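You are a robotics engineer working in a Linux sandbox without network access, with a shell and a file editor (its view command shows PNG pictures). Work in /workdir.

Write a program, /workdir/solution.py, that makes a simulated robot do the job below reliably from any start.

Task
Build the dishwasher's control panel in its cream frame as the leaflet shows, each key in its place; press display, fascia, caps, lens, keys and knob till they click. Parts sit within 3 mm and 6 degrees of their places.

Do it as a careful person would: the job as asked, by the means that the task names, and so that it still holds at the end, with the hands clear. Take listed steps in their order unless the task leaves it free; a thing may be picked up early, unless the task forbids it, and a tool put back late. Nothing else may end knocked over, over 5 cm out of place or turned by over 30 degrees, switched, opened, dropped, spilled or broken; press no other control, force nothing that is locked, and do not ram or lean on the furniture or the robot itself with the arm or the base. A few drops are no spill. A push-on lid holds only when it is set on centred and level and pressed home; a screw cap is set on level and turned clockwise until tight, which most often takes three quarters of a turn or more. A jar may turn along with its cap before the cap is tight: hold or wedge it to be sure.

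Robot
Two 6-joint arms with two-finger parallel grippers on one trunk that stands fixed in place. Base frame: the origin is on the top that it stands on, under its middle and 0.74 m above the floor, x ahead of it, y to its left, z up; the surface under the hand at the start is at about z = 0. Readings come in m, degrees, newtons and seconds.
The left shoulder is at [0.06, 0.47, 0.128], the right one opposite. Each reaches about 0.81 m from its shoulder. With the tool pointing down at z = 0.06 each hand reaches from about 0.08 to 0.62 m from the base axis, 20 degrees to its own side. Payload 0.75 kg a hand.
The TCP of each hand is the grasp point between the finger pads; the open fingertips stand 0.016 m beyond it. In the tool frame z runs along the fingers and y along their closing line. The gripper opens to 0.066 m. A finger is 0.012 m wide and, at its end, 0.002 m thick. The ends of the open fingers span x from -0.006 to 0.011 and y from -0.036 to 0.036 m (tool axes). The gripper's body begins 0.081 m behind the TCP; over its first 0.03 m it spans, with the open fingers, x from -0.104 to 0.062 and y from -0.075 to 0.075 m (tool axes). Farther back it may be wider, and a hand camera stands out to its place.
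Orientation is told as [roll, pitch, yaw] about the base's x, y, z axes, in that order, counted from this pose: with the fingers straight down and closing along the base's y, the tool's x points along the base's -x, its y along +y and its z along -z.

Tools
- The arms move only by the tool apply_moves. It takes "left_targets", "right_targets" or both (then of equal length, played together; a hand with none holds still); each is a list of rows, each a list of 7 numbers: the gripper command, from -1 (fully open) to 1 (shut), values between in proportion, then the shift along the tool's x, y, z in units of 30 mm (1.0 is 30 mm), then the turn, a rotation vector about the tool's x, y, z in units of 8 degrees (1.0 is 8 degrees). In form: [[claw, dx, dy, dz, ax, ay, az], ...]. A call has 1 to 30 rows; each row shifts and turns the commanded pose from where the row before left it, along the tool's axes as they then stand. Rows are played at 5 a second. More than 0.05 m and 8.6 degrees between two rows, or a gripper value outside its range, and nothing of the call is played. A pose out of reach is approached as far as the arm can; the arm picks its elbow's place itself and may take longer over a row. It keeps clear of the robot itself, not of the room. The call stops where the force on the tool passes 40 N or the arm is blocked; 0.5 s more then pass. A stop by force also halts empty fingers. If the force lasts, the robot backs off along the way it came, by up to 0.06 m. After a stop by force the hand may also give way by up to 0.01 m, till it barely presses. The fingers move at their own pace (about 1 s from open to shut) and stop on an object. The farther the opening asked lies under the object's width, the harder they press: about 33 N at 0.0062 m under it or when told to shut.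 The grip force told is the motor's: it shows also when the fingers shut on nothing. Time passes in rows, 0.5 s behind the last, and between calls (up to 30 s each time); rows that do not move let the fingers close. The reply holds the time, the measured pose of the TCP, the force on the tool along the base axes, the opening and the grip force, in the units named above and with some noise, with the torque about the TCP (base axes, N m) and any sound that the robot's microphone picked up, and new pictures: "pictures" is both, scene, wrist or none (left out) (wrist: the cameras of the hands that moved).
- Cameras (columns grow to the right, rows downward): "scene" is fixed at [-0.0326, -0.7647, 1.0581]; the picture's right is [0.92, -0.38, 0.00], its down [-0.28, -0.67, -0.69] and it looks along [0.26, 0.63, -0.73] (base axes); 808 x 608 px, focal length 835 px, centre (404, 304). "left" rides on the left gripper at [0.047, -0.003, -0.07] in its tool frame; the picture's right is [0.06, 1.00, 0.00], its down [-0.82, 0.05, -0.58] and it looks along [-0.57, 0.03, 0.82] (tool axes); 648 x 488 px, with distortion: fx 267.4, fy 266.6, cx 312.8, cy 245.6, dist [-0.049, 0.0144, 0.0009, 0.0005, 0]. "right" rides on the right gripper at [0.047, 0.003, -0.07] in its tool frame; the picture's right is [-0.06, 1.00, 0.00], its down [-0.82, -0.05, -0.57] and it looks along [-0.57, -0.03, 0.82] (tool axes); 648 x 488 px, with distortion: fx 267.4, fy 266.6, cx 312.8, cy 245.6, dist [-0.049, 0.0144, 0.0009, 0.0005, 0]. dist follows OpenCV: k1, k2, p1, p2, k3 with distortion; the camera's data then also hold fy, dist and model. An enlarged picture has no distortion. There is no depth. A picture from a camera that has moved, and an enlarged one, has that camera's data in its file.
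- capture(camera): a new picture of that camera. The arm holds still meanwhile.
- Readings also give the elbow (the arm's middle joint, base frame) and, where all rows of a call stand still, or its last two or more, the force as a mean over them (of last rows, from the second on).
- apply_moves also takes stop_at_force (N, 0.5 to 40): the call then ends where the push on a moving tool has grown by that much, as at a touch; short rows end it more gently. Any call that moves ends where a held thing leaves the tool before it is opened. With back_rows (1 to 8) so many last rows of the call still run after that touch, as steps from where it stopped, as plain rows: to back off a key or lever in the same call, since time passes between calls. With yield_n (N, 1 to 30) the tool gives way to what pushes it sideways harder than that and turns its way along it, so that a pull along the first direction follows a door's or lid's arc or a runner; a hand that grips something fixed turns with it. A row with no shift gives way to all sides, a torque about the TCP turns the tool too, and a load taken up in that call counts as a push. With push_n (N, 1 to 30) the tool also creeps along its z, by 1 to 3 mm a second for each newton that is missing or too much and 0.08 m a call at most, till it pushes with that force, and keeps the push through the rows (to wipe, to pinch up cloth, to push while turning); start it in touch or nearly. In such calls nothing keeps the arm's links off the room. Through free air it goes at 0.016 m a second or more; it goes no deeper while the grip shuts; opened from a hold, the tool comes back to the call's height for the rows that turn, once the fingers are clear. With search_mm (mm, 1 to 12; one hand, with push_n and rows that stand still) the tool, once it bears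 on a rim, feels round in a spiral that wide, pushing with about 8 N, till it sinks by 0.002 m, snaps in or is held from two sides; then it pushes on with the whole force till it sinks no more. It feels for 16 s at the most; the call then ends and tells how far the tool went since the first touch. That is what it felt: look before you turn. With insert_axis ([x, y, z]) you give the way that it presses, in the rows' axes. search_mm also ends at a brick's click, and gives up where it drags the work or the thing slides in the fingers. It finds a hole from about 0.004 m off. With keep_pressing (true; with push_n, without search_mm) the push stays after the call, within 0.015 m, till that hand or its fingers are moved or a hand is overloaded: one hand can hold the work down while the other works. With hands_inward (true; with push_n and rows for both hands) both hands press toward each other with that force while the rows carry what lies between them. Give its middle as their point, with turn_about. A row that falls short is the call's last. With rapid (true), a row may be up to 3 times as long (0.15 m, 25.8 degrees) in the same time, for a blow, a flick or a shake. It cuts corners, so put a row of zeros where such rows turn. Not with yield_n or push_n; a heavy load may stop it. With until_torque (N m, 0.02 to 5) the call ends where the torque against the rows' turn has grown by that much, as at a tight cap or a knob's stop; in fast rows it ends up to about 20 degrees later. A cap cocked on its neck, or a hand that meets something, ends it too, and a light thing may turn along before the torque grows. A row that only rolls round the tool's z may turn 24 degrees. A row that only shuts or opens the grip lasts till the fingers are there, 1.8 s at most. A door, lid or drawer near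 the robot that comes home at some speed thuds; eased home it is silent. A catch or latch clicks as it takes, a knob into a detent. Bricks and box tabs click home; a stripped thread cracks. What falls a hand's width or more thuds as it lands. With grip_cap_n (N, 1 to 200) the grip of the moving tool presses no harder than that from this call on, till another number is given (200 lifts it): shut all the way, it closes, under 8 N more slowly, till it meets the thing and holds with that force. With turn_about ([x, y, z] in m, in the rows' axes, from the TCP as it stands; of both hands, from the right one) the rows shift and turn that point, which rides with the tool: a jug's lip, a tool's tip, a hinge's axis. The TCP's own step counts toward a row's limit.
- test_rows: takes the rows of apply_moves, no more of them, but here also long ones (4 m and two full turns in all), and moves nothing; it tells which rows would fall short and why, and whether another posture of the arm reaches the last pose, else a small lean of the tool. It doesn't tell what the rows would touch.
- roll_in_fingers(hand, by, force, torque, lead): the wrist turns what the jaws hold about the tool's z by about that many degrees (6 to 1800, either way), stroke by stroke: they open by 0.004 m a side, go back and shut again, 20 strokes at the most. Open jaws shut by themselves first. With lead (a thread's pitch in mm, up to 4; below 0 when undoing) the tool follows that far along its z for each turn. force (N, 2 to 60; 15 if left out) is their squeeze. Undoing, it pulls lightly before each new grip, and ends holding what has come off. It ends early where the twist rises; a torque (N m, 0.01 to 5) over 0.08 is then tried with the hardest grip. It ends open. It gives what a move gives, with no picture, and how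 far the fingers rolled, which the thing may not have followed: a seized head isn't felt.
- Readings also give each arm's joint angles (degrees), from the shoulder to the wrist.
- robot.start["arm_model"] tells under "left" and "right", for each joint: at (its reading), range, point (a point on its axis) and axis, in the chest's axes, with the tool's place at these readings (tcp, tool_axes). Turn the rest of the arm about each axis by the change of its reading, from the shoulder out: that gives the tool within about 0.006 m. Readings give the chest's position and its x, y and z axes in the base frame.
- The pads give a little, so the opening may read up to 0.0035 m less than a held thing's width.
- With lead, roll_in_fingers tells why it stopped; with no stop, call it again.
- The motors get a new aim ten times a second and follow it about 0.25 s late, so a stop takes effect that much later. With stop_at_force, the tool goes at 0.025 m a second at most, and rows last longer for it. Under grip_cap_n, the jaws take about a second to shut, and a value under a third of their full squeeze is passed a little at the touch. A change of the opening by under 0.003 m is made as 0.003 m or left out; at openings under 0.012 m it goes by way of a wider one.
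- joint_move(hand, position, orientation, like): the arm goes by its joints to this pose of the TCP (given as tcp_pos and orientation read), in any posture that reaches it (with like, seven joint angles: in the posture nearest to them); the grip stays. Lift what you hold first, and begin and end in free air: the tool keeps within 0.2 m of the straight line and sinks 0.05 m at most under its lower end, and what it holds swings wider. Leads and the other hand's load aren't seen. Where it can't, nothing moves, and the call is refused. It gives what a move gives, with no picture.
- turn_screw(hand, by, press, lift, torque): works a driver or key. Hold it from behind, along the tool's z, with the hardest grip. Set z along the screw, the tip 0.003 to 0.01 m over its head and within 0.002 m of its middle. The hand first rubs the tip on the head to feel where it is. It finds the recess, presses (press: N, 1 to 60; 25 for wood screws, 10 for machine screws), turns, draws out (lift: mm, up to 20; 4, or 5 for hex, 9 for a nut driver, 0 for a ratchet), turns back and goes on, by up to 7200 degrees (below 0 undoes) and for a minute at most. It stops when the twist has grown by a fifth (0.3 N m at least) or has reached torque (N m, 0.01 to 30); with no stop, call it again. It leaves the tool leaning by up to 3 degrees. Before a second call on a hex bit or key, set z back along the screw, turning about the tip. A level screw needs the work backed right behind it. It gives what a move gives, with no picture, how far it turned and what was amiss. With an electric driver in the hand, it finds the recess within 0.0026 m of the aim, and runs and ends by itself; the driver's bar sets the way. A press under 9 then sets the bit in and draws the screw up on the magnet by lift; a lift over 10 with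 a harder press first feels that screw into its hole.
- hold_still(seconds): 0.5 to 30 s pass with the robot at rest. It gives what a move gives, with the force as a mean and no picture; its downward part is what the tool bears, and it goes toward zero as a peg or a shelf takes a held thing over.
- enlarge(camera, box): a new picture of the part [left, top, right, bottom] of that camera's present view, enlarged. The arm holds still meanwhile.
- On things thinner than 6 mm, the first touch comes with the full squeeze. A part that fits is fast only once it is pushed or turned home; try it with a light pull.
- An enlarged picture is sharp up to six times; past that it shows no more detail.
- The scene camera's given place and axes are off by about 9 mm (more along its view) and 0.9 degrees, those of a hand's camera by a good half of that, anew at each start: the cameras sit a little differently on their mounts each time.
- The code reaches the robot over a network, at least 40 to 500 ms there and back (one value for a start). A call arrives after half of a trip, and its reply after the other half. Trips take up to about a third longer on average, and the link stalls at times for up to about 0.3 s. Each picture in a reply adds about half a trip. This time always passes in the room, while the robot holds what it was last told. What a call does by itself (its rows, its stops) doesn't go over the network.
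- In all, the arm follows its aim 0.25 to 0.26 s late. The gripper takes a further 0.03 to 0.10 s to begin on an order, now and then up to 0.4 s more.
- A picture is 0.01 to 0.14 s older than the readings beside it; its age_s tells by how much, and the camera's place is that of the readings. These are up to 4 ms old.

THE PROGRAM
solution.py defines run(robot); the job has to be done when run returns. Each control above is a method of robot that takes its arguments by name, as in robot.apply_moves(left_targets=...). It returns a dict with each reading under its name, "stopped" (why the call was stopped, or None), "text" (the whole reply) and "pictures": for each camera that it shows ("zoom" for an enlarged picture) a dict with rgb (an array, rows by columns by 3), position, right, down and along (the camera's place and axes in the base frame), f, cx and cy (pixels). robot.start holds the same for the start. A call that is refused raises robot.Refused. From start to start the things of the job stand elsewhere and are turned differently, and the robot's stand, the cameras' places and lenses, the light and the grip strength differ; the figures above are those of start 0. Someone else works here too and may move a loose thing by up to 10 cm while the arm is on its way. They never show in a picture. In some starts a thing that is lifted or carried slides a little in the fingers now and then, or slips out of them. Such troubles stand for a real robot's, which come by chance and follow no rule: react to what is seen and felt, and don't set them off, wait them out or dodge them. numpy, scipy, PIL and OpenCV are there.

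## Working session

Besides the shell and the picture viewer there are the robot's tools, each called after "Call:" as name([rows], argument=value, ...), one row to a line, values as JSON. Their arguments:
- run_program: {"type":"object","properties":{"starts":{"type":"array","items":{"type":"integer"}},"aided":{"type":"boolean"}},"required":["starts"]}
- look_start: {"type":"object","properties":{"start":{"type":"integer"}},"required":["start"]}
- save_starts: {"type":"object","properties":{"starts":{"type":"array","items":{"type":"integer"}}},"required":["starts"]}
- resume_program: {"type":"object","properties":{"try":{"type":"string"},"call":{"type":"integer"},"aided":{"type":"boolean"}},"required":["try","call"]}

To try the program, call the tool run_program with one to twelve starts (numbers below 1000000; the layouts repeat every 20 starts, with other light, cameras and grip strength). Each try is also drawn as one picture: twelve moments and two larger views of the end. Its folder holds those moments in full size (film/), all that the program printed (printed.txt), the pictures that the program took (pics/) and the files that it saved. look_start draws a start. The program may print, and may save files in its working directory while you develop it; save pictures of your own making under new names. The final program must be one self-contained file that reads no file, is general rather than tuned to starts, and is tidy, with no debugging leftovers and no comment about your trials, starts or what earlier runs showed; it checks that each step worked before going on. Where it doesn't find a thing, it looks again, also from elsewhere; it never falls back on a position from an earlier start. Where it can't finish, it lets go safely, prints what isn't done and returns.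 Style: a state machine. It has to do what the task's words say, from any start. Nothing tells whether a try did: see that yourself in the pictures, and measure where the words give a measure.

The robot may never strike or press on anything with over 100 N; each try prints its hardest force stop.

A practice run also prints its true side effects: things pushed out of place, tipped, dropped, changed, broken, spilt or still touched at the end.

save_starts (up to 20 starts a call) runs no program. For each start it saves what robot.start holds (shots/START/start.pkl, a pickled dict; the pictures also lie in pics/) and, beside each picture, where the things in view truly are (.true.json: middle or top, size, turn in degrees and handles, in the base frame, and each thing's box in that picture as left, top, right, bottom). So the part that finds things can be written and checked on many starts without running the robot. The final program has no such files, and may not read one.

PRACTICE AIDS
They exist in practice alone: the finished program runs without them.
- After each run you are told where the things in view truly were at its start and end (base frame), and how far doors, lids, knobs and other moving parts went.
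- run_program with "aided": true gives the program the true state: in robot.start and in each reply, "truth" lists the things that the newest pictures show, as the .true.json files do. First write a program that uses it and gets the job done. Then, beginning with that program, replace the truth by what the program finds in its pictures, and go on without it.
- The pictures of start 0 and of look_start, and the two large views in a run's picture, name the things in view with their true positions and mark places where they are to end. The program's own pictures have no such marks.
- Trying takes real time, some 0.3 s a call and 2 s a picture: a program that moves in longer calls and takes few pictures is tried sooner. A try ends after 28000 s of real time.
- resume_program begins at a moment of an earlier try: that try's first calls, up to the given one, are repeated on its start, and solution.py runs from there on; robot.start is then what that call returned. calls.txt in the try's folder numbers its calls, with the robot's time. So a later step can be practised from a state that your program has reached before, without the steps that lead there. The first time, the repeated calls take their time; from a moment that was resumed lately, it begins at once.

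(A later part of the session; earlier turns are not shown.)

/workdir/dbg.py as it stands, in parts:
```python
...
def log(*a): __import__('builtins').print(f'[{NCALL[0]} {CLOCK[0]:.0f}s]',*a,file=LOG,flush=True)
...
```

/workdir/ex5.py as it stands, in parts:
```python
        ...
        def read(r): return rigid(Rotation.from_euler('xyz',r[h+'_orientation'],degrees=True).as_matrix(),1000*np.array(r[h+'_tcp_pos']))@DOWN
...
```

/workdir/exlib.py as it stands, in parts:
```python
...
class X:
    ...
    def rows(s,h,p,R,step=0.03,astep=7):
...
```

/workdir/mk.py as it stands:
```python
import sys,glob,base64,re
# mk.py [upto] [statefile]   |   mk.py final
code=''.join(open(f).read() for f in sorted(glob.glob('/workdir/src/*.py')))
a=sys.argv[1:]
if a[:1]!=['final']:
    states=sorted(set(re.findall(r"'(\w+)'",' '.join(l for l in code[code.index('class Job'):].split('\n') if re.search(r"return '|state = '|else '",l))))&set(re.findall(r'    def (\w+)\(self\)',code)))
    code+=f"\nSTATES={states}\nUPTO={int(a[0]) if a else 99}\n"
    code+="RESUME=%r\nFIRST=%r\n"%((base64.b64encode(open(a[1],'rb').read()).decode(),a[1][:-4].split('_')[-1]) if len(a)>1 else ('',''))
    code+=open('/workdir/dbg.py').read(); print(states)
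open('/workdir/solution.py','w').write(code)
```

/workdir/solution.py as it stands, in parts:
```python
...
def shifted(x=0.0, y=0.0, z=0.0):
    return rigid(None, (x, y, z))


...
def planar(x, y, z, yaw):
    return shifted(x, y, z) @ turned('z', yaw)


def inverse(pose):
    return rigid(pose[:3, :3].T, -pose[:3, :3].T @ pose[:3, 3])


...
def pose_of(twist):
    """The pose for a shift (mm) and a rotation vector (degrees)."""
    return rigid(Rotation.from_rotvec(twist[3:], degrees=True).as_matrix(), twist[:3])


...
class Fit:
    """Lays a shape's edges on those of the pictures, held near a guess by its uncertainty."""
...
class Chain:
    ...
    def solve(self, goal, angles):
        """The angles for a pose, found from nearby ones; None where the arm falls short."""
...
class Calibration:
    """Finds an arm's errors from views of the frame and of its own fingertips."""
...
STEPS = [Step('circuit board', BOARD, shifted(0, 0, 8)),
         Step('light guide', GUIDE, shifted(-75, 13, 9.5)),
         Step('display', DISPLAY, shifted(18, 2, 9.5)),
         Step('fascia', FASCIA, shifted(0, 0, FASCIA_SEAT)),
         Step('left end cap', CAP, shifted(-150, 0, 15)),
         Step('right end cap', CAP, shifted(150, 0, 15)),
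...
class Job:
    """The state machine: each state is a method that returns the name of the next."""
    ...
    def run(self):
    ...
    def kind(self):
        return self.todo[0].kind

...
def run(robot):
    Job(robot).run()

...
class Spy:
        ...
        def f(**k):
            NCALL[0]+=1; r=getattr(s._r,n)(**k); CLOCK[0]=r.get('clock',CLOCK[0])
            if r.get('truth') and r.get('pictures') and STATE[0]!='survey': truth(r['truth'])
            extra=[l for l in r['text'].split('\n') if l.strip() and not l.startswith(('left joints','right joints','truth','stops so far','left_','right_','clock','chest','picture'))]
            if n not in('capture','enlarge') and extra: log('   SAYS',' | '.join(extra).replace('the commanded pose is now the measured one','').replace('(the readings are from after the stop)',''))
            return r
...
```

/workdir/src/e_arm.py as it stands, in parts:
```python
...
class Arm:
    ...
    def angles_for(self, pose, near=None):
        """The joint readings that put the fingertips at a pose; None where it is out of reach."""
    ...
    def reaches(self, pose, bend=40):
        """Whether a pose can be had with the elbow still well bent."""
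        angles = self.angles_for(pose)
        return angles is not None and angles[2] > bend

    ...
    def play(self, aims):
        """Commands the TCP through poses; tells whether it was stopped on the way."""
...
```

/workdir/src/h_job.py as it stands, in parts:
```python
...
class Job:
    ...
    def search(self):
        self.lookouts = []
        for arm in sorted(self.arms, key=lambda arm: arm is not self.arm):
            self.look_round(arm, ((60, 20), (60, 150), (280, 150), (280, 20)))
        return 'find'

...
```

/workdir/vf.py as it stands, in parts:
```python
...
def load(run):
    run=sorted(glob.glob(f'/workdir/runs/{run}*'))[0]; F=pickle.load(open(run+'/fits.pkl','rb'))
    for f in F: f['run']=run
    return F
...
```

Call:
run_program(starts=[0,1,2,3,4,5], aided=true)

```text
start 0: the program crashed; ended at 86 s after 39 calls; force stops 0; side effects: none; picture: runs/015_start0/film.png
truly, at the start (base frame, m): circuit board middle [0.408, 0.305, 0.05], turned -90.0 degrees; light guide middle [0.323, 0.43, 0.028], turned -90.0 degrees; dial ring middle [0.485, -0.115, 0.025], turned -90.0 degrees; display module middle [0.323, 0.32, 0.028], turned -90.0 degrees; panel fascia middle [0.408, -0.135, 0.032], turned -90.0 degrees; end cap middle [0.408, 0.48, 0.031], turned -90.0 degrees; end cap middle [0.408, -0.31, 0.031], turned -90.0 degrees; display lens middle [0.481, 0.385, 0.027], turned -90.0 degrees; power key middle [0.323, -0.27, 0.029], turned -90.0 degrees; option key middle [0.323, -0.12, 0.029], turned -90.0 degrees; option key middle [0.323, -0.22, 0.029], turned -90.0 degrees; option key middle [0.323, -0.32, 0.029], turned -90.0 degrees; start key middle [0.323, -0.17, 0.029], turned -90.0 degrees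; programme knob middle [0.485, -0.205, 0.031], turned -90.0 degrees; panel frame middle [0.278, 0.085, 0.033], turned -90.0 degrees; panel kit board middle [0.363, 0.085, 0.016], turned -90.0 degrees
truly, at the end (base frame, m): circuit board middle [0.408, 0.305, 0.05], turned -90.0 degrees; light guide middle [0.323, 0.43, 0.028], turned -90.0 degrees; dial ring middle [0.485, -0.115, 0.025], turned -90.0 degrees; display module middle [0.323, 0.32, 0.028], turned -90.0 degrees; panel fascia middle [0.408, -0.135, 0.032], turned -90.0 degrees; end cap middle [0.408, 0.48, 0.031], turned -90.0 degrees; end cap middle [0.408, -0.31, 0.031], turned -90.0 degrees; display lens middle [0.481, 0.385, 0.027], turned -90.0 degrees; power key middle [0.323, -0.27, 0.029], turned -90.0 degrees; option key middle [0.323, -0.12, 0.029], turned -90.0 degrees; option key middle [0.323, -0.22, 0.029], turned -90.0 degrees; option key middle [0.323, -0.32, 0.029], turned -90.0 degrees; start key middle [0.323, -0.17, 0.029], turned -90.0 degrees; programme knob middle [0.485, -0.205, 0.031], turned -90.0 degrees; panel kit board middle [0.363, 0.085, 0.016], turned -90.0 degrees; panel frame middle [0.278, 0.085, 0.033], turned -90.0 degrees
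Traceback (most recent call last):
  File "solution.py", line 1475, in run
    try: J.run()
         ~~~~~^^
  File "solution.py", line 1029, in run
    state = getattr(self, state)()
  File "solution.py", line 1464, in g
    try: return f(J)
                ~^^^
  File "solution.py", line 1194, in grasp
    arm.grip(0)
    ~~~~~~~~^^^
  File "solution.py", line 756, in grip
    self.play([self.told] * (np.abs(self.told - self.aim).max() > 0.5))
              ~~~~~~~~~~~~^~~~~~~~~~~~~~~~~~~~~~~~~~~~~~~~~~~~~~~~~~~~
TypeError: can't multiply sequence by non-int of type 'numpy.bool'

start 1: the program crashed; ended at 85 s after 39 calls; force stops 0; side effects: none; picture: runs/015_start1/film.png
truly, at the start (base frame, m): circuit board middle [0.408, 0.255, 0.05], turned -90.0 degrees; light guide middle [0.323, 0.38, 0.028], turned -90.0 degrees; dial ring middle [0.485, -0.165, 0.025], turned -90.0 degrees; display module middle [0.323, 0.27, 0.028], turned -90.0 degrees; panel fascia middle [0.408, -0.185, 0.032], turned -90.0 degrees; end cap middle [0.408, 0.43, 0.031], turned -90.0 degrees; end cap middle [0.408, -0.36, 0.031], turned -90.0 degrees; display lens middle [0.481, 0.335, 0.027], turned -90.0 degrees; power key middle [0.323, -0.32, 0.029], turned -90.0 degrees; option key middle [0.323, -0.17, 0.029], turned -90.0 degrees; option key middle [0.323, -0.27, 0.029], turned -90.0 degrees; option key middle [0.323, -0.37, 0.029], turned -90.0 degrees; start key middle [0.323, -0.22, 0.029], turned -90.0 degrees; programme knob middle [0.485, -0.255, 0.031], turned -90.0 degrees; panel frame middle [0.278, 0.035, 0.033], turned -90.0 degrees; panel kit board middle [0.363, 0.035, 0.016], turned -90.0 degrees
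truly, at the end (base frame, m): circuit board middle [0.408, 0.255, 0.05], turned -90.0 degrees; light guide middle [0.323, 0.38, 0.028], turned -90.0 degrees; dial ring middle [0.485, -0.165, 0.025], turned -90.0 degrees; display module middle [0.323, 0.27, 0.028], turned -90.0 degrees; panel fascia middle [0.408, -0.185, 0.032], turned -90.0 degrees; end cap middle [0.408, 0.43, 0.031], turned -90.0 degrees; end cap middle [0.408, -0.36, 0.031], turned -90.0 degrees; display lens middle [0.481, 0.335, 0.027], turned -90.0 degrees; power key middle [0.323, -0.32, 0.029], turned -90.0 degrees; option key middle [0.323, -0.17, 0.029], turned -90.0 degrees; option key middle [0.323, -0.27, 0.029], turned -90.0 degrees; option key middle [0.323, -0.37, 0.029], turned -90.0 degrees; start key middle [0.323, -0.22, 0.029], turned -90.0 degrees; programme knob middle [0.485, -0.255, 0.031], turned -90.0 degrees; panel kit board middle [0.363, 0.035, 0.016], turned -90.0 degrees; panel frame middle [0.278, 0.035, 0.033], turned -90.0 degrees
Traceback (most recent call last):
  File "solution.py", line 1475, in run
    try: J.run()
         ~~~~~^^
  File "solution.py", line 1029, in run
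    state = getattr(self, state)()
  File "solution.py", line 1464, in g
    try: return f(J)
                ~^^^
  File "solution.py", line 1194, in grasp
    arm.grip(0)
    ~~~~~~~~^^^
  File "solution.py", line 756, in grip
    self.play([self.told] * (np.abs(self.told - self.aim).max() > 0.5))
              ~~~~~~~~~~~~^~~~~~~~~~~~~~~~~~~~~~~~~~~~~~~~~~~~~~~~~~~~
TypeError: can't multiply sequence by non-int of type 'numpy.bool'

start 2: the program crashed; ended at 91 s after 41 calls; force stops 0; side effects: none; picture: runs/015_start2/film.png
truly, at the start (base frame, m): circuit board middle [0.408, 0.205, 0.05], turned -90.0 degrees; light guide middle [0.323, 0.33, 0.028], turned -90.0 degrees; dial ring middle [0.485, -0.215, 0.025], turned -90.0 degrees; display module middle [0.323, 0.22, 0.028], turned -90.0 degrees; panel fascia middle [0.408, -0.235, 0.032], turned -90.0 degrees; end cap middle [0.408, 0.38, 0.031], turned -90.0 degrees; end cap middle [0.408, -0.41, 0.031], turned -90.0 degrees; display lens middle [0.481, 0.285, 0.027], turned -90.0 degrees; power key middle [0.323, -0.37, 0.029], turned -90.0 degrees; option key middle [0.323, -0.22, 0.029], turned -90.0 degrees; option key middle [0.323, -0.32, 0.029], turned -90.0 degrees; option key middle [0.323, -0.42, 0.029], turned -90.0 degrees; start key middle [0.323, -0.27, 0.029], turned -90.0 degrees; programme knob middle [0.485, -0.305, 0.031], turned -90.0 degrees; panel frame middle [0.278, -0.015, 0.033], turned -90.0 degrees; panel kit board middle [0.363, -0.015, 0.016], turned -90.0 degrees
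truly, at the end (base frame, m): circuit board middle [0.408, 0.205, 0.05], turned -90.0 degrees; light guide middle [0.323, 0.33, 0.028], turned -90.0 degrees; dial ring middle [0.485, -0.215, 0.025], turned -90.0 degrees; display module middle [0.323, 0.22, 0.028], turned -90.0 degrees; panel fascia middle [0.408, -0.235, 0.032], turned -90.0 degrees; end cap middle [0.408, 0.38, 0.031], turned -90.0 degrees; end cap middle [0.408, -0.41, 0.031], turned -90.0 degrees; display lens middle [0.481, 0.285, 0.027], turned -90.0 degrees; power key middle [0.323, -0.37, 0.029], turned -90.0 degrees; option key middle [0.323, -0.22, 0.029], turned -90.0 degrees; option key middle [0.323, -0.32, 0.029], turned -90.0 degrees; option key middle [0.323, -0.42, 0.029], turned -90.0 degrees; start key middle [0.323, -0.27, 0.029], turned -90.0 degrees; programme knob middle [0.485, -0.305, 0.031], turned -90.0 degrees; panel kit board middle [0.363, -0.015, 0.016], turned -90.0 degrees; panel frame middle [0.278, -0.015, 0.033], turned -90.0 degrees
Traceback (most recent call last):
  File "solution.py", line 1475, in run
    try: J.run()
         ~~~~~^^
  File "solution.py", line 1029, in run
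    state = getattr(self, state)()
  File "solution.py", line 1464, in g
    try: return f(J)
                ~^^^
  File "solution.py", line 1194, in grasp
    arm.grip(0)
    ~~~~~~~~^^^
  File "solution.py", line 756, in grip
    self.play([self.told] * (np.abs(self.told - self.aim).max() > 0.5))
              ~~~~~~~~~~~~^~~~~~~~~~~~~~~~~~~~~~~~~~~~~~~~~~~~~~~~~~~~
TypeError: can't multiply sequence by non-int of type 'numpy.bool'

start 3: the program crashed; ended at 89 s after 42 calls; force stops 0; side effects: none; picture: runs/015_start3/film.png
truly, at the start (base frame, m): circuit board middle [0.408, 0.255, 0.05], turned -90.0 degrees; light guide middle [0.323, 0.38, 0.028], turned -90.0 degrees; dial ring middle [0.485, -0.165, 0.025], turned -90.0 degrees; display module middle [0.323, 0.27, 0.028], turned -90.0 degrees; panel fascia middle [0.408, -0.185, 0.032], turned -90.0 degrees; end cap middle [0.408, 0.43, 0.031], turned -90.0 degrees; end cap middle [0.408, -0.36, 0.031], turned -90.0 degrees; display lens middle [0.481, 0.335, 0.027], turned -90.0 degrees; power key middle [0.323, -0.32, 0.029], turned -90.0 degrees; option key middle [0.323, -0.17, 0.029], turned -90.0 degrees; option key middle [0.323, -0.27, 0.029], turned -90.0 degrees; option key middle [0.323, -0.37, 0.029], turned -90.0 degrees; start key middle [0.323, -0.22, 0.029], turned -90.0 degrees; programme knob middle [0.485, -0.255, 0.031], turned -90.0 degrees; panel frame middle [0.278, 0.035, 0.033], turned -90.0 degrees; panel kit board middle [0.363, 0.035, 0.016], turned -90.0 degrees
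truly, at the end (base frame, m): circuit board middle [0.408, 0.255, 0.05], turned -90.0 degrees; light guide middle [0.323, 0.38, 0.028], turned -90.0 degrees; dial ring middle [0.485, -0.165, 0.025], turned -90.0 degrees; display module middle [0.323, 0.27, 0.028], turned -90.0 degrees; panel fascia middle [0.408, -0.185, 0.032], turned -90.0 degrees; end cap middle [0.408, 0.43, 0.031], turned -90.0 degrees; end cap middle [0.408, -0.36, 0.031], turned -90.0 degrees; display lens middle [0.481, 0.335, 0.027], turned -90.0 degrees; power key middle [0.323, -0.32, 0.029], turned -90.0 degrees; option key middle [0.323, -0.17, 0.029], turned -90.0 degrees; option key middle [0.323, -0.27, 0.029], turned -90.0 degrees; option key middle [0.323, -0.37, 0.029], turned -90.0 degrees; start key middle [0.323, -0.22, 0.029], turned -90.0 degrees; programme knob middle [0.485, -0.255, 0.031], turned -90.0 degrees; panel kit board middle [0.363, 0.035, 0.016], turned -90.0 degrees; panel frame middle [0.278, 0.035, 0.033], turned -90.0 degrees
Traceback (most recent call last):
  File "solution.py", line 1475, in run
    try: J.run()
         ~~~~~^^
  File "solution.py", line 1029, in run
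    state = getattr(self, state)()
  File "solution.py", line 1464, in g
    try: return f(J)
                ~^^^
  File "solution.py", line 1194, in grasp
    arm.grip(0)
    ~~~~~~~~^^^
  File "solution.py", line 756, in grip
    self.play([self.told] * (np.abs(self.told - self.aim).max() > 0.5))
              ~~~~~~~~~~~~^~~~~~~~~~~~~~~~~~~~~~~~~~~~~~~~~~~~~~~~~~~~
TypeError: can't multiply sequence by non-int of type 'numpy.bool'

start 4: the program crashed; ended at 89 s after 39 calls; force stops 0; side effects: none; picture: runs/015_start4/film.png
truly, at the start (base frame, m): circuit board middle [0.408, 0.255, 0.05], turned -90.0 degrees; light guide middle [0.323, 0.38, 0.028], turned -90.0 degrees; dial ring middle [0.485, -0.165, 0.025], turned -90.0 degrees; display module middle [0.323, 0.27, 0.028], turned -90.0 degrees; panel fascia middle [0.408, -0.185, 0.032], turned -90.0 degrees; end cap middle [0.408, 0.43, 0.031], turned -90.0 degrees; end cap middle [0.408, -0.36, 0.031], turned -90.0 degrees; power key middle [0.323, -0.32, 0.029], turned -90.0 degrees; option key middle [0.323, -0.17, 0.029], turned -90.0 degrees; option key middle [0.323, -0.27, 0.029], turned -90.0 degrees; option key middle [0.323, -0.37, 0.029], turned -90.0 degrees; start key middle [0.323, -0.22, 0.029], turned -90.0 degrees; programme knob middle [0.485, -0.255, 0.031], turned -90.0 degrees; panel frame middle [0.278, 0.035, 0.033], turned -90.0 degrees; panel kit board middle [0.363, 0.035, 0.016], turned -90.0 degrees; panel leaflet middle [0.645, 0.012, 0.133], turned -92.0 degrees
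truly, at the end (base frame, m): circuit board middle [0.408, 0.255, 0.05], turned -90.0 degrees; light guide middle [0.323, 0.38, 0.028], turned -90.0 degrees; dial ring middle [0.485, -0.165, 0.025], turned -90.0 degrees; display module middle [0.323, 0.27, 0.028], turned -90.0 degrees; panel fascia middle [0.408, -0.185, 0.032], turned -90.0 degrees; end cap middle [0.408, 0.43, 0.031], turned -90.0 degrees; end cap middle [0.408, -0.36, 0.031], turned -90.0 degrees; display lens middle [0.481, 0.335, 0.027], turned -90.0 degrees; power key middle [0.323, -0.32, 0.029], turned -90.0 degrees; option key middle [0.323, -0.17, 0.029], turned -90.0 degrees; option key middle [0.323, -0.27, 0.029], turned -90.0 degrees; option key middle [0.323, -0.37, 0.029], turned -90.0 degrees; start key middle [0.323, -0.22, 0.029], turned -90.0 degrees; programme knob middle [0.485, -0.255, 0.031], turned -90.0 degrees; panel kit board middle [0.363, 0.035, 0.016], turned -90.0 degrees; panel frame middle [0.278, 0.035, 0.033], turned -90.0 degrees
Traceback (most recent call last):
  File "solution.py", line 1475, in run
    try: J.run()
         ~~~~~^^
  File "solution.py", line 1029, in run
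    state = getattr(self, state)()
  File "solution.py", line 1464, in g
    try: return f(J)
                ~^^^
  File "solution.py", line 1194, in grasp
    arm.grip(0)
    ~~~~~~~~^^^
  File "solution.py", line 756, in grip
    self.play([self.told] * (np.abs(self.told - self.aim).max() > 0.5))
              ~~~~~~~~~~~~^~~~~~~~~~~~~~~~~~~~~~~~~~~~~~~~~~~~~~~~~~~~
TypeError: can't multiply sequence by non-int of type 'numpy.bool'

start 5: the program crashed; ended at 85 s after 40 calls; force stops 0; side effects: none; picture: runs/015_start5/film.png
truly, at the start (base frame, m): circuit board middle [0.408, 0.305, 0.05], turned -90.0 degrees; light guide middle [0.323, 0.43, 0.028], turned -90.0 degrees; dial ring middle [0.485, -0.115, 0.025], turned -90.0 degrees; display module middle [0.323, 0.32, 0.028], turned -90.0 degrees; panel fascia middle [0.408, -0.135, 0.032], turned -90.0 degrees; end cap middle [0.408, 0.48, 0.031], turned -90.0 degrees; end cap middle [0.408, -0.31, 0.031], turned -90.0 degrees; display lens middle [0.481, 0.385, 0.027], turned -90.0 degrees; power key middle [0.323, -0.27, 0.029], turned -90.0 degrees; option key middle [0.323, -0.12, 0.029], turned -90.0 degrees; option key middle [0.323, -0.22, 0.029], turned -90.0 degrees; option key middle [0.323, -0.32, 0.029], turned -90.0 degrees; start key middle [0.323, -0.17, 0.029], turned -90.0 degrees; programme knob middle [0.485, -0.205, 0.031], turned -90.0 degrees; panel frame middle [0.278, 0.085, 0.033], turned -90.0 degrees; panel kit board middle [0.363, 0.085, 0.016], turned -90.0 degrees
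truly, at the end (base frame, m): circuit board middle [0.408, 0.305, 0.05], turned -90.0 degrees; light guide middle [0.323, 0.43, 0.028], turned -90.0 degrees; dial ring middle [0.485, -0.115, 0.025], turned -90.0 degrees; display module middle [0.323, 0.32, 0.028], turned -90.0 degrees; panel fascia middle [0.408, -0.135, 0.032], turned -90.0 degrees; end cap middle [0.408, 0.48, 0.031], turned -90.0 degrees; end cap middle [0.408, -0.31, 0.031], turned -90.0 degrees; display lens middle [0.481, 0.385, 0.027], turned -90.0 degrees; power key middle [0.323, -0.27, 0.029], turned -90.0 degrees; option key middle [0.323, -0.12, 0.029], turned -90.0 degrees; option key middle [0.323, -0.22, 0.029], turned -90.0 degrees; option key middle [0.323, -0.32, 0.029], turned -90.0 degrees; start key middle [0.323, -0.17, 0.029], turned -90.0 degrees; programme knob middle [0.485, -0.205, 0.031], turned -90.0 degrees; panel kit board middle [0.363, 0.085, 0.016], turned -90.0 degrees; panel frame middle [0.278, 0.085, 0.033], turned -90.0 degrees
Traceback (most recent call last):
  File "solution.py", line 1475, in run
    try: J.run()
         ~~~~~^^
  File "solution.py", line 1029, in run
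    state = getattr(self, state)()
  File "solution.py", line 1464, in g
    try: return f(J)
                ~^^^
  File "solution.py", line 1194, in grasp
    arm.grip(0)
    ~~~~~~~~^^^
  File "solution.py", line 756, in grip
    self.play([self.told] * (np.abs(self.told - self.aim).max() > 0.5))
              ~~~~~~~~~~~~^~~~~~~~~~~~~~~~~~~~~~~~~~~~~~~~~~~~~~~~~~~~
TypeError: can't multiply sequence by non-int of type 'numpy.bool'
```

```bash
cd /workdir && python3 - <<'E'
p='src/e_arm.py'; s=open(p).read()
s=s.replace("""        self.play([self.told] * (np.abs(self.told - self.aim).max() > 0.5))
""","""        if np.abs(self.told - self.aim).max() > 0.5:
            self.play([self.told])
""")
open(p,'w').write(s)
E
cat > mock.py <<'E'
# kinematic stand-in for smoke tests: runs solution.py (dev or final build) with stubbed perception
import sys,os,pickle,random,importlib.util,numpy as np,json,traceback
def main(n,chaos,seed=0):
    os.makedirs('/tmp/mock',exist_ok=True); os.chdir('/tmp/mock'); random.seed(seed)
    sp=importlib.util.spec_from_file_location('solution','/workdir/solution.py'); S=importlib.util.module_from_spec(sp); sys.modules['solution']=S; sp.loader.exec_module(S)
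    st=pickle.load(open(f'/workdir/shots/{n}/start.pkl','rb')); y0=[85,35,-15][n]
    site=S.planar(278,y0,22,-90); G={}
    place={'circuit board':[(-220,130)],'fascia':[(220,130)],'display':[(-235,45)],'light guide':[(-345,45)],'lens':[(-300,203)],'end cap':[(-395,130),(395,130)],'option key':[(205,45),(305,45),(405,45)],'start key':[(255,45)],'power key':[(355,45)],'dial ring':[(200,207)],'knob':[(290,207)]}
    ji=S.Job.__init__
    def init(J,r): ji(J,r); G['J']=J
    S.Job.__init__=init
    S.Job.find_frame=lambda J:site
    def add(c,p): c.views.append(0); c.tips=1; c.pins=1; return True
    S.Calibration.add=add
    def sight(p,k,*a,**kw):
        J=G['J']; i=sum(s.kind is k for s in S.STEPS[:14-len(J.todo)]); return [(0.9,site@S.shifted(*uv,k.rest)) for uv in place[k.name][i:]]
    S.sightings=sight
    fi=S.Fit.__init__
    def fit(s,pictures,shape,guess,doubt,reaches=(3,),blockers=(),start=None):
        fi(s,pictures,shape,guess,doubt,reaches[-1:],blockers,start); s.pose=guess; s.change=np.zeros(6); s.strain=0; s.count=300; s.share=0.3 if random.random()<chaos else 0.95
    S.Fit.__init__=fit
    bp=S.best_pose
    S.best_pose=lambda p,sh,g,c,*a,**k:(bp(p,sh,g,c[:5],*a,**k),g)[1]
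    if hasattr(S,'mock_patch'): pass
    exec(open('/workdir/mockx.py').read(),{'S':S,'G':G,'site':site,'np':np,'random':random,'chaos':chaos})
    class R:
        start=st
        class Refused(Exception): pass
        cmd={}; op={'left':66,'right':66}; clock=0; has=False; calls=0
        def apply_moves(r,**k):
            J=G['J']; side='left' if 'left_targets' in k else 'right'; a=J.arms[side=='right']; rows=k[side+'_targets']; r.calls+=1
            assert 1<=len(rows)<=30; json.dumps(k); c=r.cmd.setdefault(side,a.told.copy()); text='';stopped=None
            for row in rows:
                t=np.array(row[1:])*S.ROW_UNITS; assert np.linalg.norm(t[:3])<=50 and np.linalg.norm(t[3:])<=8.6 and abs(row[0])<=1; c=c@S.pose_of(t)
            r.cmd[side]=c; r.clock+=0.2*len(rows)+0.8; f=sys._getframe(); names=[]
            while f: names.append(f.f_code.co_name); f=f.f_back
            told=c
            if 'push' in names or 'rub' in names: told=a.told
            if 'press' in names and 'push' in names and random.random()>0.4: text='heard: snap'
            if 'grasp' in names and 'grip' in names and rows[-1][0]>0.9: r.has=random.random()>chaos
            if rows[-1][0]<0.9: r.has=False
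            if r.has and 'grip' not in names and random.random()<chaos/2: r.has=False; stopped='stopped in row 1: the held thing left the tool; x'
            op=G.get('width',J.kind.face[1])-1 if r.has else 33*(1-rows[-1][0])
            q=a.chain.solve(told,a.angles if np.linalg.norm((told-a.told)[:3,3])<30 else a.angles_for(told@S.TIPS) if a.angles_for(told@S.TIPS) is not None else a.angles)
            q=a.angles if q is None else q; q7=np.zeros(7); q7[S.JOINTS]=q
            e=S.Rotation.from_matrix((told@S.inverse(S.DOWN))[:3,:3]).as_euler('xyz',degrees=True)
            return {side+'_tcp_pos':told[:3,3]/1000,side+'_orientation':e,side+'_joint angles':q7,side+'_opening':op/1000,side+'_force':[0,0,0],side+'_gripper_force':0,'text':text,'stopped':stopped,'clock':r.clock,'pictures':{}}
        def capture(r,camera): r.calls+=1; return {'text':'','stopped':None,'pictures':{camera:st['pictures'][camera]}}
        def enlarge(r,camera,box):
            json.dumps(box); assert 0<=box[0]<box[2]<=648 and 0<=box[1]<box[3]<=488,box
            r.calls+=1; return {'text':'','stopped':None,'pictures':{'zoom':st['pictures'][camera]}}
    r=R(); S.run(r); print('layout',n,'clock',round(r.clock),'calls',r.calls)
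if __name__=='__main__':
    for n in map(int,sys.argv[1]): main(n,float(sys.argv[2]),int(sys.argv[3]) if len(sys.argv)>3 else n)
E
echo "" > mockx.py; python3 mk.py 14 >/dev/null && time python3 mock.py 012 0 && python3 mock.py 1 0.08 | tail -12
```

```text
The panel is built.
layout 0 clock 697 calls 434
The panel is built.
layout 1 clock 648 calls 414
The panel is built.
layout 2 clock 593 calls 389
circuit board: stopped in row 1: the held thing left the tool
circuit board: stopped in row 1: the held thing left the tool
circuit board: the part is not where it was seen
circuit board: stopped in row 1: the held thing left the tool
circuit board: stopped in row 1: the held thing left the tool
Not done: circuit board, light guide, display, fascia, left end cap, r
layout 1 clock 253 calls 155
real	0m23.999s
user	0m22.830s
sys	0m1.506s
```

Call:
run_program(starts=[0,1,2,3,4,5], aided=true)

```text
start 0: the program ran to its end; ended at 228 s after 116 calls; force stops 0; side effects: none; picture: runs/016_start0/film.png
truly, at the start (base frame, m): circuit board middle [0.408, 0.305, 0.05], turned -90.0 degrees; light guide middle [0.323, 0.43, 0.028], turned -90.0 degrees; dial ring middle [0.485, -0.115, 0.025], turned -90.0 degrees; display module middle [0.323, 0.32, 0.028], turned -90.0 degrees; panel fascia middle [0.408, -0.135, 0.032], turned -90.0 degrees; end cap middle [0.408, 0.48, 0.031], turned -90.0 degrees; end cap middle [0.408, -0.31, 0.031], turned -90.0 degrees; display lens middle [0.481, 0.385, 0.027], turned -90.0 degrees; power key middle [0.323, -0.27, 0.029], turned -90.0 degrees; option key middle [0.323, -0.12, 0.029], turned -90.0 degrees; option key middle [0.323, -0.22, 0.029], turned -90.0 degrees; option key middle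 [0.323, -0.32, 0.029], turned -90.0 degrees; start key middle [0.323, -0.17, 0.029], turned -90.0 degrees; programme knob middle [0.485, -0.205, 0.031], turned -90.0 degrees; panel frame middle [0.278, 0.085, 0.033], turned -90.0 degrees; panel kit board middle [0.363, 0.085, 0.016], turned -90.0 degrees
truly, at the end (base frame, m): circuit board middle [0.278, 0.085, 0.05], turned -90.0 degrees; light guide middle [0.323, 0.43, 0.028], turned -90.0 degrees; dial ring middle [0.485, -0.115, 0.025], turned -90.0 degrees; display module middle [0.323, 0.32, 0.028], turned -90.0 degrees; panel fascia middle [0.408, -0.135, 0.032], turned -90.0 degrees; end cap middle [0.408, 0.48, 0.031], turned -90.0 degrees; end cap middle [0.408, -0.31, 0.031], turned -90.0 degrees; display lens middle [0.481, 0.385, 0.027], turned -90.0 degrees; power key middle [0.323, -0.27, 0.029], turned -90.0 degrees; option key middle [0.323, -0.12, 0.029], turned -90.0 degrees; option key middle [0.323, -0.22, 0.029], turned -90.0 degrees; option key middle [0.323, -0.32, 0.029], turned -90.0 degrees; start key middle [0.323, -0.17, 0.029], turned -90.0 degrees; programme knob middle [0.485, -0.205, 0.031], turned -90.0 degrees; panel frame middle [0.278, 0.085, 0.033], turned -90.0 degrees; panel kit board middle [0.363, 0.085, 0.016], turned -90.0 degrees
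circuit board: stopped in row 7 (left hand): the held thing left the t
circuit board: the part is not in sight
circuit board: the part is not in sight
circuit board: the part is not in sight
circuit board: the part is not in sight
Not done: circuit board, light guide, display, fascia, left end cap, r

start 1: the program ran to its end; ended at 854 s after 525 calls; force stops 0; side effects: none; picture: runs/016_start1/film.png
truly, at the start (base frame, m): circuit board middle [0.408, 0.255, 0.05], turned -90.0 degrees; light guide middle [0.323, 0.38, 0.028], turned -90.0 degrees; dial ring middle [0.485, -0.165, 0.025], turned -90.0 degrees; display module middle [0.323, 0.27, 0.028], turned -90.0 degrees; panel fascia middle [0.408, -0.185, 0.032], turned -90.0 degrees; end cap middle [0.408, 0.43, 0.031], turned -90.0 degrees; end cap middle [0.408, -0.36, 0.031], turned -90.0 degrees; display lens middle [0.481, 0.335, 0.027], turned -90.0 degrees; power key middle [0.323, -0.32, 0.029], turned -90.0 degrees; option key middle [0.323, -0.17, 0.029], turned -90.0 degrees; option key middle [0.323, -0.27, 0.029], turned -90.0 degrees; option key middle [0.323, -0.37, 0.029], turned -90.0 degrees; start key middle [0.323, -0.22, 0.029], turned -90.0 degrees; programme knob middle [0.485, -0.255, 0.031], turned -90.0 degrees; panel frame middle [0.278, 0.035, 0.033], turned -90.0 degrees; panel kit board middle [0.363, 0.035, 0.016], turned -90.0 degrees
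truly, at the end (base frame, m): dial ring middle [0.277, -0.075, 0.057], turned -90.0 degrees; panel fascia middle [0.277, 0.035, 0.049], turned -90.0 degrees; end cap middle [0.277, 0.185, 0.046], turned -90.0 degrees; end cap middle [0.277, -0.116, 0.046], turned -90.0 degrees; display lens middle [0.279, 0.017, 0.052], turned -90.0 degrees; power key middle [0.269, 0.154, 0.054], turned -91.0 degrees; option key middle [0.269, 0.123, 0.054], turned -90.0 degrees; option key middle [0.269, 0.097, 0.054], turned -90.0 degrees; option key middle [0.269, 0.071, 0.054], turned -90.0 degrees; start key middle [0.268, -0.035, 0.054], turned -90.0 degrees; programme knob middle [0.277, -0.076, 0.07], turned -90.0 degrees
Delay key: the part is not where it was seen
The panel is built.

start 2: the program ran to its end; ended at 468 s after 250 calls; force stops 0; side effects: none; picture: runs/016_start2/film.png
truly, at the start (base frame, m): circuit board middle [0.408, 0.205, 0.05], turned -90.0 degrees; light guide middle [0.323, 0.33, 0.028], turned -90.0 degrees; dial ring middle [0.485, -0.215, 0.025], turned -90.0 degrees; display module middle [0.323, 0.22, 0.028], turned -90.0 degrees; panel fascia middle [0.408, -0.235, 0.032], turned -90.0 degrees; end cap middle [0.408, 0.38, 0.031], turned -90.0 degrees; end cap middle [0.408, -0.41, 0.031], turned -90.0 degrees; display lens middle [0.481, 0.285, 0.027], turned -90.0 degrees; power key middle [0.323, -0.37, 0.029], turned -90.0 degrees; option key middle [0.323, -0.22, 0.029], turned -90.0 degrees; option key middle [0.323, -0.32, 0.029], turned -90.0 degrees; option key middle [0.323, -0.42, 0.029], turned -90.0 degrees; start key middle [0.323, -0.27, 0.029], turned -90.0 degrees; programme knob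 middle [0.485, -0.305, 0.031], turned -90.0 degrees; panel frame middle [0.278, -0.015, 0.033], turned -90.0 degrees; panel kit board middle [0.363, -0.015, 0.016], turned -90.0 degrees
truly, at the end (base frame, m): circuit board middle [0.278, -0.015, 0.05], turned -90.0 degrees; dial ring middle [0.485, -0.215, 0.025], turned -90.0 degrees; display module middle [0.28, -0.033, 0.037], turned -90.0 degrees; panel fascia middle [0.278, -0.014, 0.049], turned -90.0 degrees; end cap middle [0.277, 0.136, 0.046], turned -90.0 degrees; end cap middle [0.472, -0.408, 0.031], turned -90.0 degrees; display lens middle [0.481, 0.285, 0.027], turned -90.0 degrees; power key middle [0.323, -0.37, 0.029], turned -90.0 degrees; option key middle [0.323, -0.22, 0.029], turned -90.0 degrees; option key middle [0.323, -0.32, 0.029], turned -90.0 degrees; option key middle [0.323, -0.42, 0.029], turned -90.0 degrees; start key middle [0.323, -0.27, 0.029], turned -90.0 degrees; programme knob middle [0.485, -0.305, 0.031], turned -90.0 degrees
right end cap: the part is not where it was seen
right end cap: the part is not where it was seen
right end cap: the part is not where it was seen
right end cap: the part is not where it was seen
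right end cap: the part is not where it was seen
Not done: right end cap, lens, On/Off key, Half key, Dry key, Delay ke

start 3: the program ran to its end; ended at 935 s after 544 calls; force stops 0; side effects: none; picture: runs/016_start3/film.png
truly, at the start (base frame, m): circuit board middle [0.408, 0.255, 0.05], turned -90.0 degrees; light guide middle [0.323, 0.38, 0.028], turned -90.0 degrees; dial ring middle [0.485, -0.165, 0.025], turned -90.0 degrees; display module middle [0.323, 0.27, 0.028], turned -90.0 degrees; panel fascia middle [0.408, -0.185, 0.032], turned -90.0 degrees; end cap middle [0.408, 0.43, 0.031], turned -90.0 degrees; end cap middle [0.408, -0.36, 0.031], turned -90.0 degrees; display lens middle [0.481, 0.335, 0.027], turned -90.0 degrees; power key middle [0.323, -0.32, 0.029], turned -90.0 degrees; option key middle [0.323, -0.17, 0.029], turned -90.0 degrees; option key middle [0.323, -0.27, 0.029], turned -90.0 degrees; option key middle [0.323, -0.37, 0.029], turned -90.0 degrees; start key middle [0.323, -0.22, 0.029], turned -90.0 degrees; programme knob middle [0.485, -0.255, 0.031], turned -90.0 degrees; panel frame middle [0.278, 0.035, 0.033], turned -90.0 degrees; panel kit board middle [0.363, 0.035, 0.016], turned -90.0 degrees
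truly, at the end (base frame, m): circuit board middle [0.277, 0.034, 0.05], turned -90.0 degrees; dial ring middle [0.277, -0.076, 0.057], turned -90.0 degrees; panel fascia middle [0.277, 0.035, 0.049], turned -90.0 degrees; end cap middle [0.277, 0.185, 0.046], turned -91.0 degrees; end cap middle [0.277, -0.116, 0.046], turned -90.0 degrees; display lens middle [0.279, 0.017, 0.052], turned -90.0 degrees; power key middle [0.268, 0.154, 0.054], turned -90.0 degrees; option key middle [0.268, 0.123, 0.054], turned -91.0 degrees; option key middle [0.268, 0.097, 0.054], turned -90.0 degrees; option key middle [0.268, 0.071, 0.054], turned -90.0 degrees; start key middle [0.268, -0.035, 0.054], turned -90.0 degrees; programme knob middle [0.277, -0.076, 0.07], turned -90.0 degrees
fascia: it did not go in
right end cap: the part is not where it was seen
knob: it did not go in
The panel is built.

start 4: the program ran to its end; ended at 482 s after 263 calls; force stops 0; side effects: none; picture: runs/016_start4/film.png
truly, at the start (base frame, m): circuit board middle [0.408, 0.255, 0.05], turned -90.0 degrees; light guide middle [0.323, 0.38, 0.028], turned -90.0 degrees; dial ring middle [0.485, -0.165, 0.025], turned -90.0 degrees; display module middle [0.323, 0.27, 0.028], turned -90.0 degrees; panel fascia middle [0.408, -0.185, 0.032], turned -90.0 degrees; end cap middle [0.408, 0.43, 0.031], turned -90.0 degrees; end cap middle [0.408, -0.36, 0.031], turned -90.0 degrees; power key middle [0.323, -0.32, 0.029], turned -90.0 degrees; option key middle [0.323, -0.17, 0.029], turned -90.0 degrees; option key middle [0.323, -0.27, 0.029], turned -90.0 degrees; option key middle [0.323, -0.37, 0.029], turned -90.0 degrees; start key middle [0.323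, -0.22, 0.029], turned -90.0 degrees; programme knob middle [0.485, -0.255, 0.031], turned -90.0 degrees; panel frame middle [0.278, 0.035, 0.033], turned -90.0 degrees; panel kit board middle [0.363, 0.035, 0.016], turned -90.0 degrees; panel leaflet middle [0.645, 0.012, 0.133], turned -92.0 degrees
truly, at the end (base frame, m): circuit board middle [0.278, 0.036, 0.05], turned -90.0 degrees; dial ring middle [0.485, -0.165, 0.025], turned -90.0 degrees; display module middle [0.28, 0.018, 0.037], turned -90.0 degrees; panel fascia middle [0.279, 0.036, 0.049], turned -90.0 degrees; end cap middle [0.278, 0.186, 0.046], turned -90.0 degrees; end cap middle [0.408, -0.36, 0.031], turned -90.0 degrees; display lens middle [0.481, 0.335, 0.027], turned -90.0 degrees; power key middle [0.323, -0.32, 0.029], turned -90.0 degrees; option key middle [0.323, -0.17, 0.029], turned -90.0 degrees; option key middle [0.323, -0.27, 0.029], turned -90.0 degrees; option key middle [0.323, -0.37, 0.029], turned -90.0 degrees; start key middle [0.323, -0.22, 0.029], turned -90.0 degrees; programme knob middle [0.485, -0.255, 0.031], turned -90.0 degrees
right end cap: the part is not where it was seen
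right end cap: the part is not where it was seen
right end cap: the part is not where it was seen
right end cap: the part is not where it was seen
right end cap: the part is not where it was seen
Not done: right end cap, lens, On/Off key, Half key, Dry key, Delay ke

start 5: the program ran to its end; ended at 1012 s after 608 calls; force stops 0; side effects: none; picture: runs/016_start5/film.png
truly, at the start (base frame, m): circuit board middle [0.408, 0.305, 0.05], turned -90.0 degrees; light guide middle [0.323, 0.43, 0.028], turned -90.0 degrees; dial ring middle [0.485, -0.115, 0.025], turned -90.0 degrees; display module middle [0.323, 0.32, 0.028], turned -90.0 degrees; panel fascia middle [0.408, -0.135, 0.032], turned -90.0 degrees; end cap middle [0.408, 0.48, 0.031], turned -90.0 degrees; end cap middle [0.408, -0.31, 0.031], turned -90.0 degrees; display lens middle [0.481, 0.385, 0.027], turned -90.0 degrees; power key middle [0.323, -0.27, 0.029], turned -90.0 degrees; option key middle [0.323, -0.12, 0.029], turned -90.0 degrees; option key middle [0.323, -0.22, 0.029], turned -90.0 degrees; option key middle [0.323, -0.32, 0.029], turned -90.0 degrees; start key middle [0.323, -0.17, 0.029], turned -90.0 degrees; programme knob middle [0.485, -0.205, 0.031], turned -90.0 degrees; panel frame middle [0.278, 0.085, 0.033], turned -90.0 degrees; panel kit board middle [0.363, 0.085, 0.016], turned -90.0 degrees
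truly, at the end (base frame, m): circuit board middle [0.277, 0.084, 0.05], turned -90.0 degrees; dial ring middle [0.277, -0.026, 0.057], turned -89.0 degrees; panel fascia middle [0.277, 0.085, 0.049], turned -90.0 degrees; end cap middle [0.277, 0.235, 0.046], turned -90.0 degrees; end cap middle [0.277, -0.066, 0.046], turned -90.0 degrees; display lens middle [0.279, 0.067, 0.052], turned -90.0 degrees; power key middle [0.268, 0.204, 0.054], turned -90.0 degrees; option key middle [0.268, 0.173, 0.054], turned -90.0 degrees; option key middle [0.268, 0.147, 0.054], turned -90.0 degrees; option key middle [0.268, 0.121, 0.054], turned -90.0 degrees; start key middle [0.268, 0.015, 0.054], turned -89.0 degrees; programme knob middle [0.276, -0.026, 0.07], turned -84.0 degrees; panel frame middle [0.277, 0.085, 0.033], turned -90.0 degrees; panel kit board middle [0.363, 0.085, 0.016], turned -90.0 degrees
left end cap: the part is not where it was seen
dial ring: something is in the way of the fingers
The panel is built.
```

```bash
cd /workdir && cat > sm.py <<'E'
import sys,re,glob
# one line a step: sm.py RUN
for d in sorted(glob.glob(f'runs/{sys.argv[1]}*')):
    print('==',d[5:]); cur=None; out=[]; ev=[]; npush=0
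    for l in open(d+'/log.txt'):
        m=re.match(r'\[(\d+) (\d+)s\] +(\w+)(.*)',l)
        if not m: continue
        n,t,k,rest=m.groups(); rest=rest.strip()
        if k=='FIND':
            nm=rest.rsplit(' ',1)[0]
            if nm!=cur:
                if cur is not None: print('  ',cur[:9].ljust(9),' '.join(ev))
                cur=nm; ev=[f'@{n}']
        if k.isupper() and k not in('TRUE','EST','MAT','SAYS','PRINT','LOST'): state=k; np_=0
        if k=='MAT': ev.append('m'+'/'.join(re.findall(r'-?\d+\.\d',rest)[:2]))
        if k=='play' and state=='INSERT':
            v=[float(x) for x in re.findall(r'-?\d+\.?\d*',rest)]
            if v[0]>20: ev.append('RUB%.1f'%v[3])
            elif np_==0: ev.append('in(%.1f,%.1f,%.1f)'%tuple(v[1:4]))
            np_+=1
        if k=='SAYS':
            if 'heard' in rest: ev.append(re.search(r'heard: *([\w ,]+)',rest).group(1).strip()); want=state=='PRESS'
            if 'limit at' in rest: ev.append('STOP'+re.search(r'limit at (\d+)',rest).group(1))
        elif k=='play' and ev and ev[-1]=='snap' and state=='PRESS':
            v=[float(x) for x in re.findall(r'-?\d+\.?\d*',rest)]; ev[-1]='snap(%.0fN z%.1f)'%(v[9],v[3])
        if k=='PRINT': ev.append(f'<<{n}:'+rest.split(': ',1)[-1][-45:]+'>>')
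        if k=='fit' and float(re.search(r'share=(\S+)',rest).group(1))<0.7 and state!='SEARCH': ev.append(f"{state[:3].lower()}-{rest.split()[0]}{rest.split()[1]}={re.search(r'share=(\S+)',rest).group(1)}")
    print('  ',(cur or '')[:9].ljust(9),' '.join(ev),f'end {t}s')
E
python3 sm.py 016
```

```text
== 016_start0
   circuit b @35 <<43:w 7 (left hand): the held thing left the tool>> <<61:the part is not in sight>> <<79:the part is not in sight>> <<97:the part is not in sight>> <<115:the part is not in sight>> <<116:ry key, Delay key, Start key, dial ring, knob>> end 228s
== 016_start1
   circuit b @35 in(-0.3,0.1,0.9)
   light gui @60 m1.2/1.2 ali-partp72=0.68 in(0.2,-0.1,1.6)
   display   @83 m0.4/1.2 in(-0.6,-0.5,1.6) snap(14N z0.6)
   fascia    @116 in(-1.0,1.0,3.9) RUB1.4 snap(28N z1.2)
   left end  @151 m-2.9/1.2 ali-partp163=0.55 in(0.4,0.8,0.7) che-partp172=0.56 snap(15N z2.1) che-partp179=0.53
   right end @179 m-0.9/1.7 ali-partp190=0.45 in(-0.4,0.5,1.3) snap(27N z0.7)
   lens      @215 m-0.2/0.9 in(-0.1,-0.1,1.5) snap(16N z0.7)
   On/Off ke @244 m-0.2/1.0 m-0.7/3.7 in(0.1,0.0,1.2) snap(13N z1.4)
   Half key  @289 m0.5/0.9 m0.9/1.3 in(2.8,1.4,7.8) RUB2.2 snap(8N z1.2)
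   Dry key   @334 m0.6/1.4 in(-2.8,0.1,7.8) RUB2.3 snap(18N z2.0)
   Delay key @376 app-partp378=0.42 <<378:the part is not where it was seen>> m0.9/1.3 in(-1.9,0.1,4.1) snap(14N z1.1)
   Start key @431 m-0.9/1.1 in(-0.8,0.3,2.8) snap(9N z0.1)
   dial ring @460 m-1.0/1.7 in(-1.9,0.5,4.0) RUB-0.3
   knob      @492 m1.7/1.9 in(-5.1,2.1,9.8) RUB6.3 snap(22N z2.0)
   right     @524 <<525:The panel is built.>> end 854s
== 016_start2
   circuit b @35 in(0.0,-0.2,0.6)
   light gui @55 m0.5/0.7 in(1.1,0.2,2.4) RUB0.8
   display   @75 m0.2/0.9 in(-0.8,-0.7,1.5) snap(18N z0.4)
   fascia    @105 in(-0.8,0.0,1.7) snap(24N z-0.6)
   left end  @132 m-3.4/0.4 ali-partp143=0.60 in(0.2,0.4,0.6) che-partp153=0.59 snap(19N z0.8)
   right end @162 app-partp165=0.13 <<165:the part is not where it was seen>> app-partp186=0.65 <<186:the part is not where it was seen>> app-partp207=0.53 <<207:the part is not where it was seen>> app-partp228=0.59 <<228:the part is not where it was seen>> app-partp249=0.53 <<249:the part is not where it was seen>> <<250:ry key, Delay key, Start key, dial ring, knob>> end 468s
== 016_start3
   circuit b @35 in(-0.8,0.6,2.4)
   light gui @55 m0.6/0.8 in(-0.2,0.2,0.8)
   display   @77 m0.2/1.1 in(0.0,-0.1,1.7) snap(23N z0.5)
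   fascia    @110 ali-partp125=0.33 in(-3.1,2.5,15.1) RUB14.5 RUB13.7 <<131:it did not go in>> bri-partp133=0.40 in(-0.8,0.5,1.1) che-builtp145=0.00 snap(23N z0.0) che-builtp151=0.00
   left end  @151 m-2.4/1.4 ali-partp163=0.55 in(0.2,-0.3,-0.1) che-partp172=0.60 snap(22N z1.5)
   right end @180 app-partp183=0.58 <<183:the part is not where it was seen>> m-1.2/0.7 ali-partp213=0.51 in(0.8,-0.1,-1.0) snap(18N z0.3)
   lens      @231 m0.3/1.2 in(0.7,-0.2,2.6) snap(20N z0.8)
   On/Off ke @267 m-1.3/0.4 m-1.1/1.5 in(4.2,1.8,7.8) RUB2.5 snap(13N z1.7)
   Half key  @319 m1.0/0.8 m1.1/1.5 in(1.0,0.8,2.3) snap(8N z1.4)
   Dry key   @364 m0.2/0.9 in(-0.9,0.2,6.0) RUB1.8 snap(9N z1.9)
   Delay key @401 m-0.1/0.2 in(-0.6,0.6,1.6) snap(0N z1.7)
   Start key @439 m-1.7/0.6 in(0.5,-0.5,2.8) snap(17N z0.3)
   dial ring @476 m-1.1/1.9 in(-1.7,0.6,3.9) RUB1.0
   knob      @500 m1.9/1.4 in(-4.2,1.5,9.7) RUB7.6 RUB7.9 <<521:it did not go in>> ali-partp524=0.43 in(0.2,-0.5,2.5) snap(20N z1.8)
   right     @543 <<544:The panel is built.>> end 935s
== 016_start4
   circuit b @35 in(0.9,-0.5,-0.1)
   light gui @53 m0.7/1.3 in(0.9,0.4,3.3) RUB1.0
   display   @74 m0.0/1.4 in(0.7,1.3,4.0) RUB1.3 snap(15N z0.6)
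   fascia    @109 in(0.3,1.8,2.4) snap(28N z0.9)
   left end  @144 m-2.4/1.7 ali-partp156=0.60 in(-0.1,-0.3,0.8) snap(31N z1.0)
   right end @175 app-partp178=0.59 <<178:the part is not where it was seen>> app-partp199=0.59 <<199:the part is not where it was seen>> app-partp220=0.60 <<220:the part is not where it was seen>> app-partp241=0.59 <<241:the part is not where it was seen>> app-partp262=0.58 <<262:the part is not where it was seen>> <<263:ry key, Delay key, Start key, dial ring, knob>> end 482s
== 016_start5
   circuit b @37 in(-0.7,-0.4,2.1)
   light gui @59 m0.0/0.7 in(0.5,0.4,1.3)
   display   @85 m-0.2/0.4 in(-0.3,-0.3,2.2) snap(28N z0.3)
   fascia    @116 in(0.4,-0.1,2.0) che-builtp143=0.00 snap(26N z1.2)
   left end  @153 app-partp156=0.19 <<156:the part is not where it was seen>> m-3.0/0.3 ali-partp187=0.62 in(-0.0,-0.1,-0.4) snap(20N z1.1)
   right end @205 app-partp208=0.65 m-0.1/1.6 ali-partp220=0.49 in(-0.1,-0.1,-1.1) snap(16N z0.5)
   lens      @239 m-0.5/0.0 in(-0.6,0.3,2.1) snap(33N z0.8)
   On/Off ke @278 m0.0/1.2 m-0.6/2.3 in(0.9,0.3,1.6) snap(14N z0.3)
   Half key  @330 m1.5/1.2 m0.8/5.2 in(0.0,0.8,1.5) snap(14N z0.7)
   Dry key   @383 m0.9/1.1 m0.7/1.0 in(0.2,0.7,1.4) snap(14N z0.2)
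   Delay key @433 m1.0/1.1 m0.8/1.1 in(0.1,0.5,2.1) snap(11N z0.7)
   Start key @483 m-1.1/1.2 in(-0.3,0.4,1.9) snap(12N z0.4)
   dial ring @519 <<526:something is in the way of the fingers>> m-0.6/2.4 ali-partp560=0.69 in(-0.3,-1.6,3.8) RUB2.1
   knob      @577 m2.2/2.4 in(-3.8,1.3,9.2) RUB6.7 snap(16N z2.1) che-partp607=0.59
   right     @607 <<608:The panel is built.>> end 1012s
```

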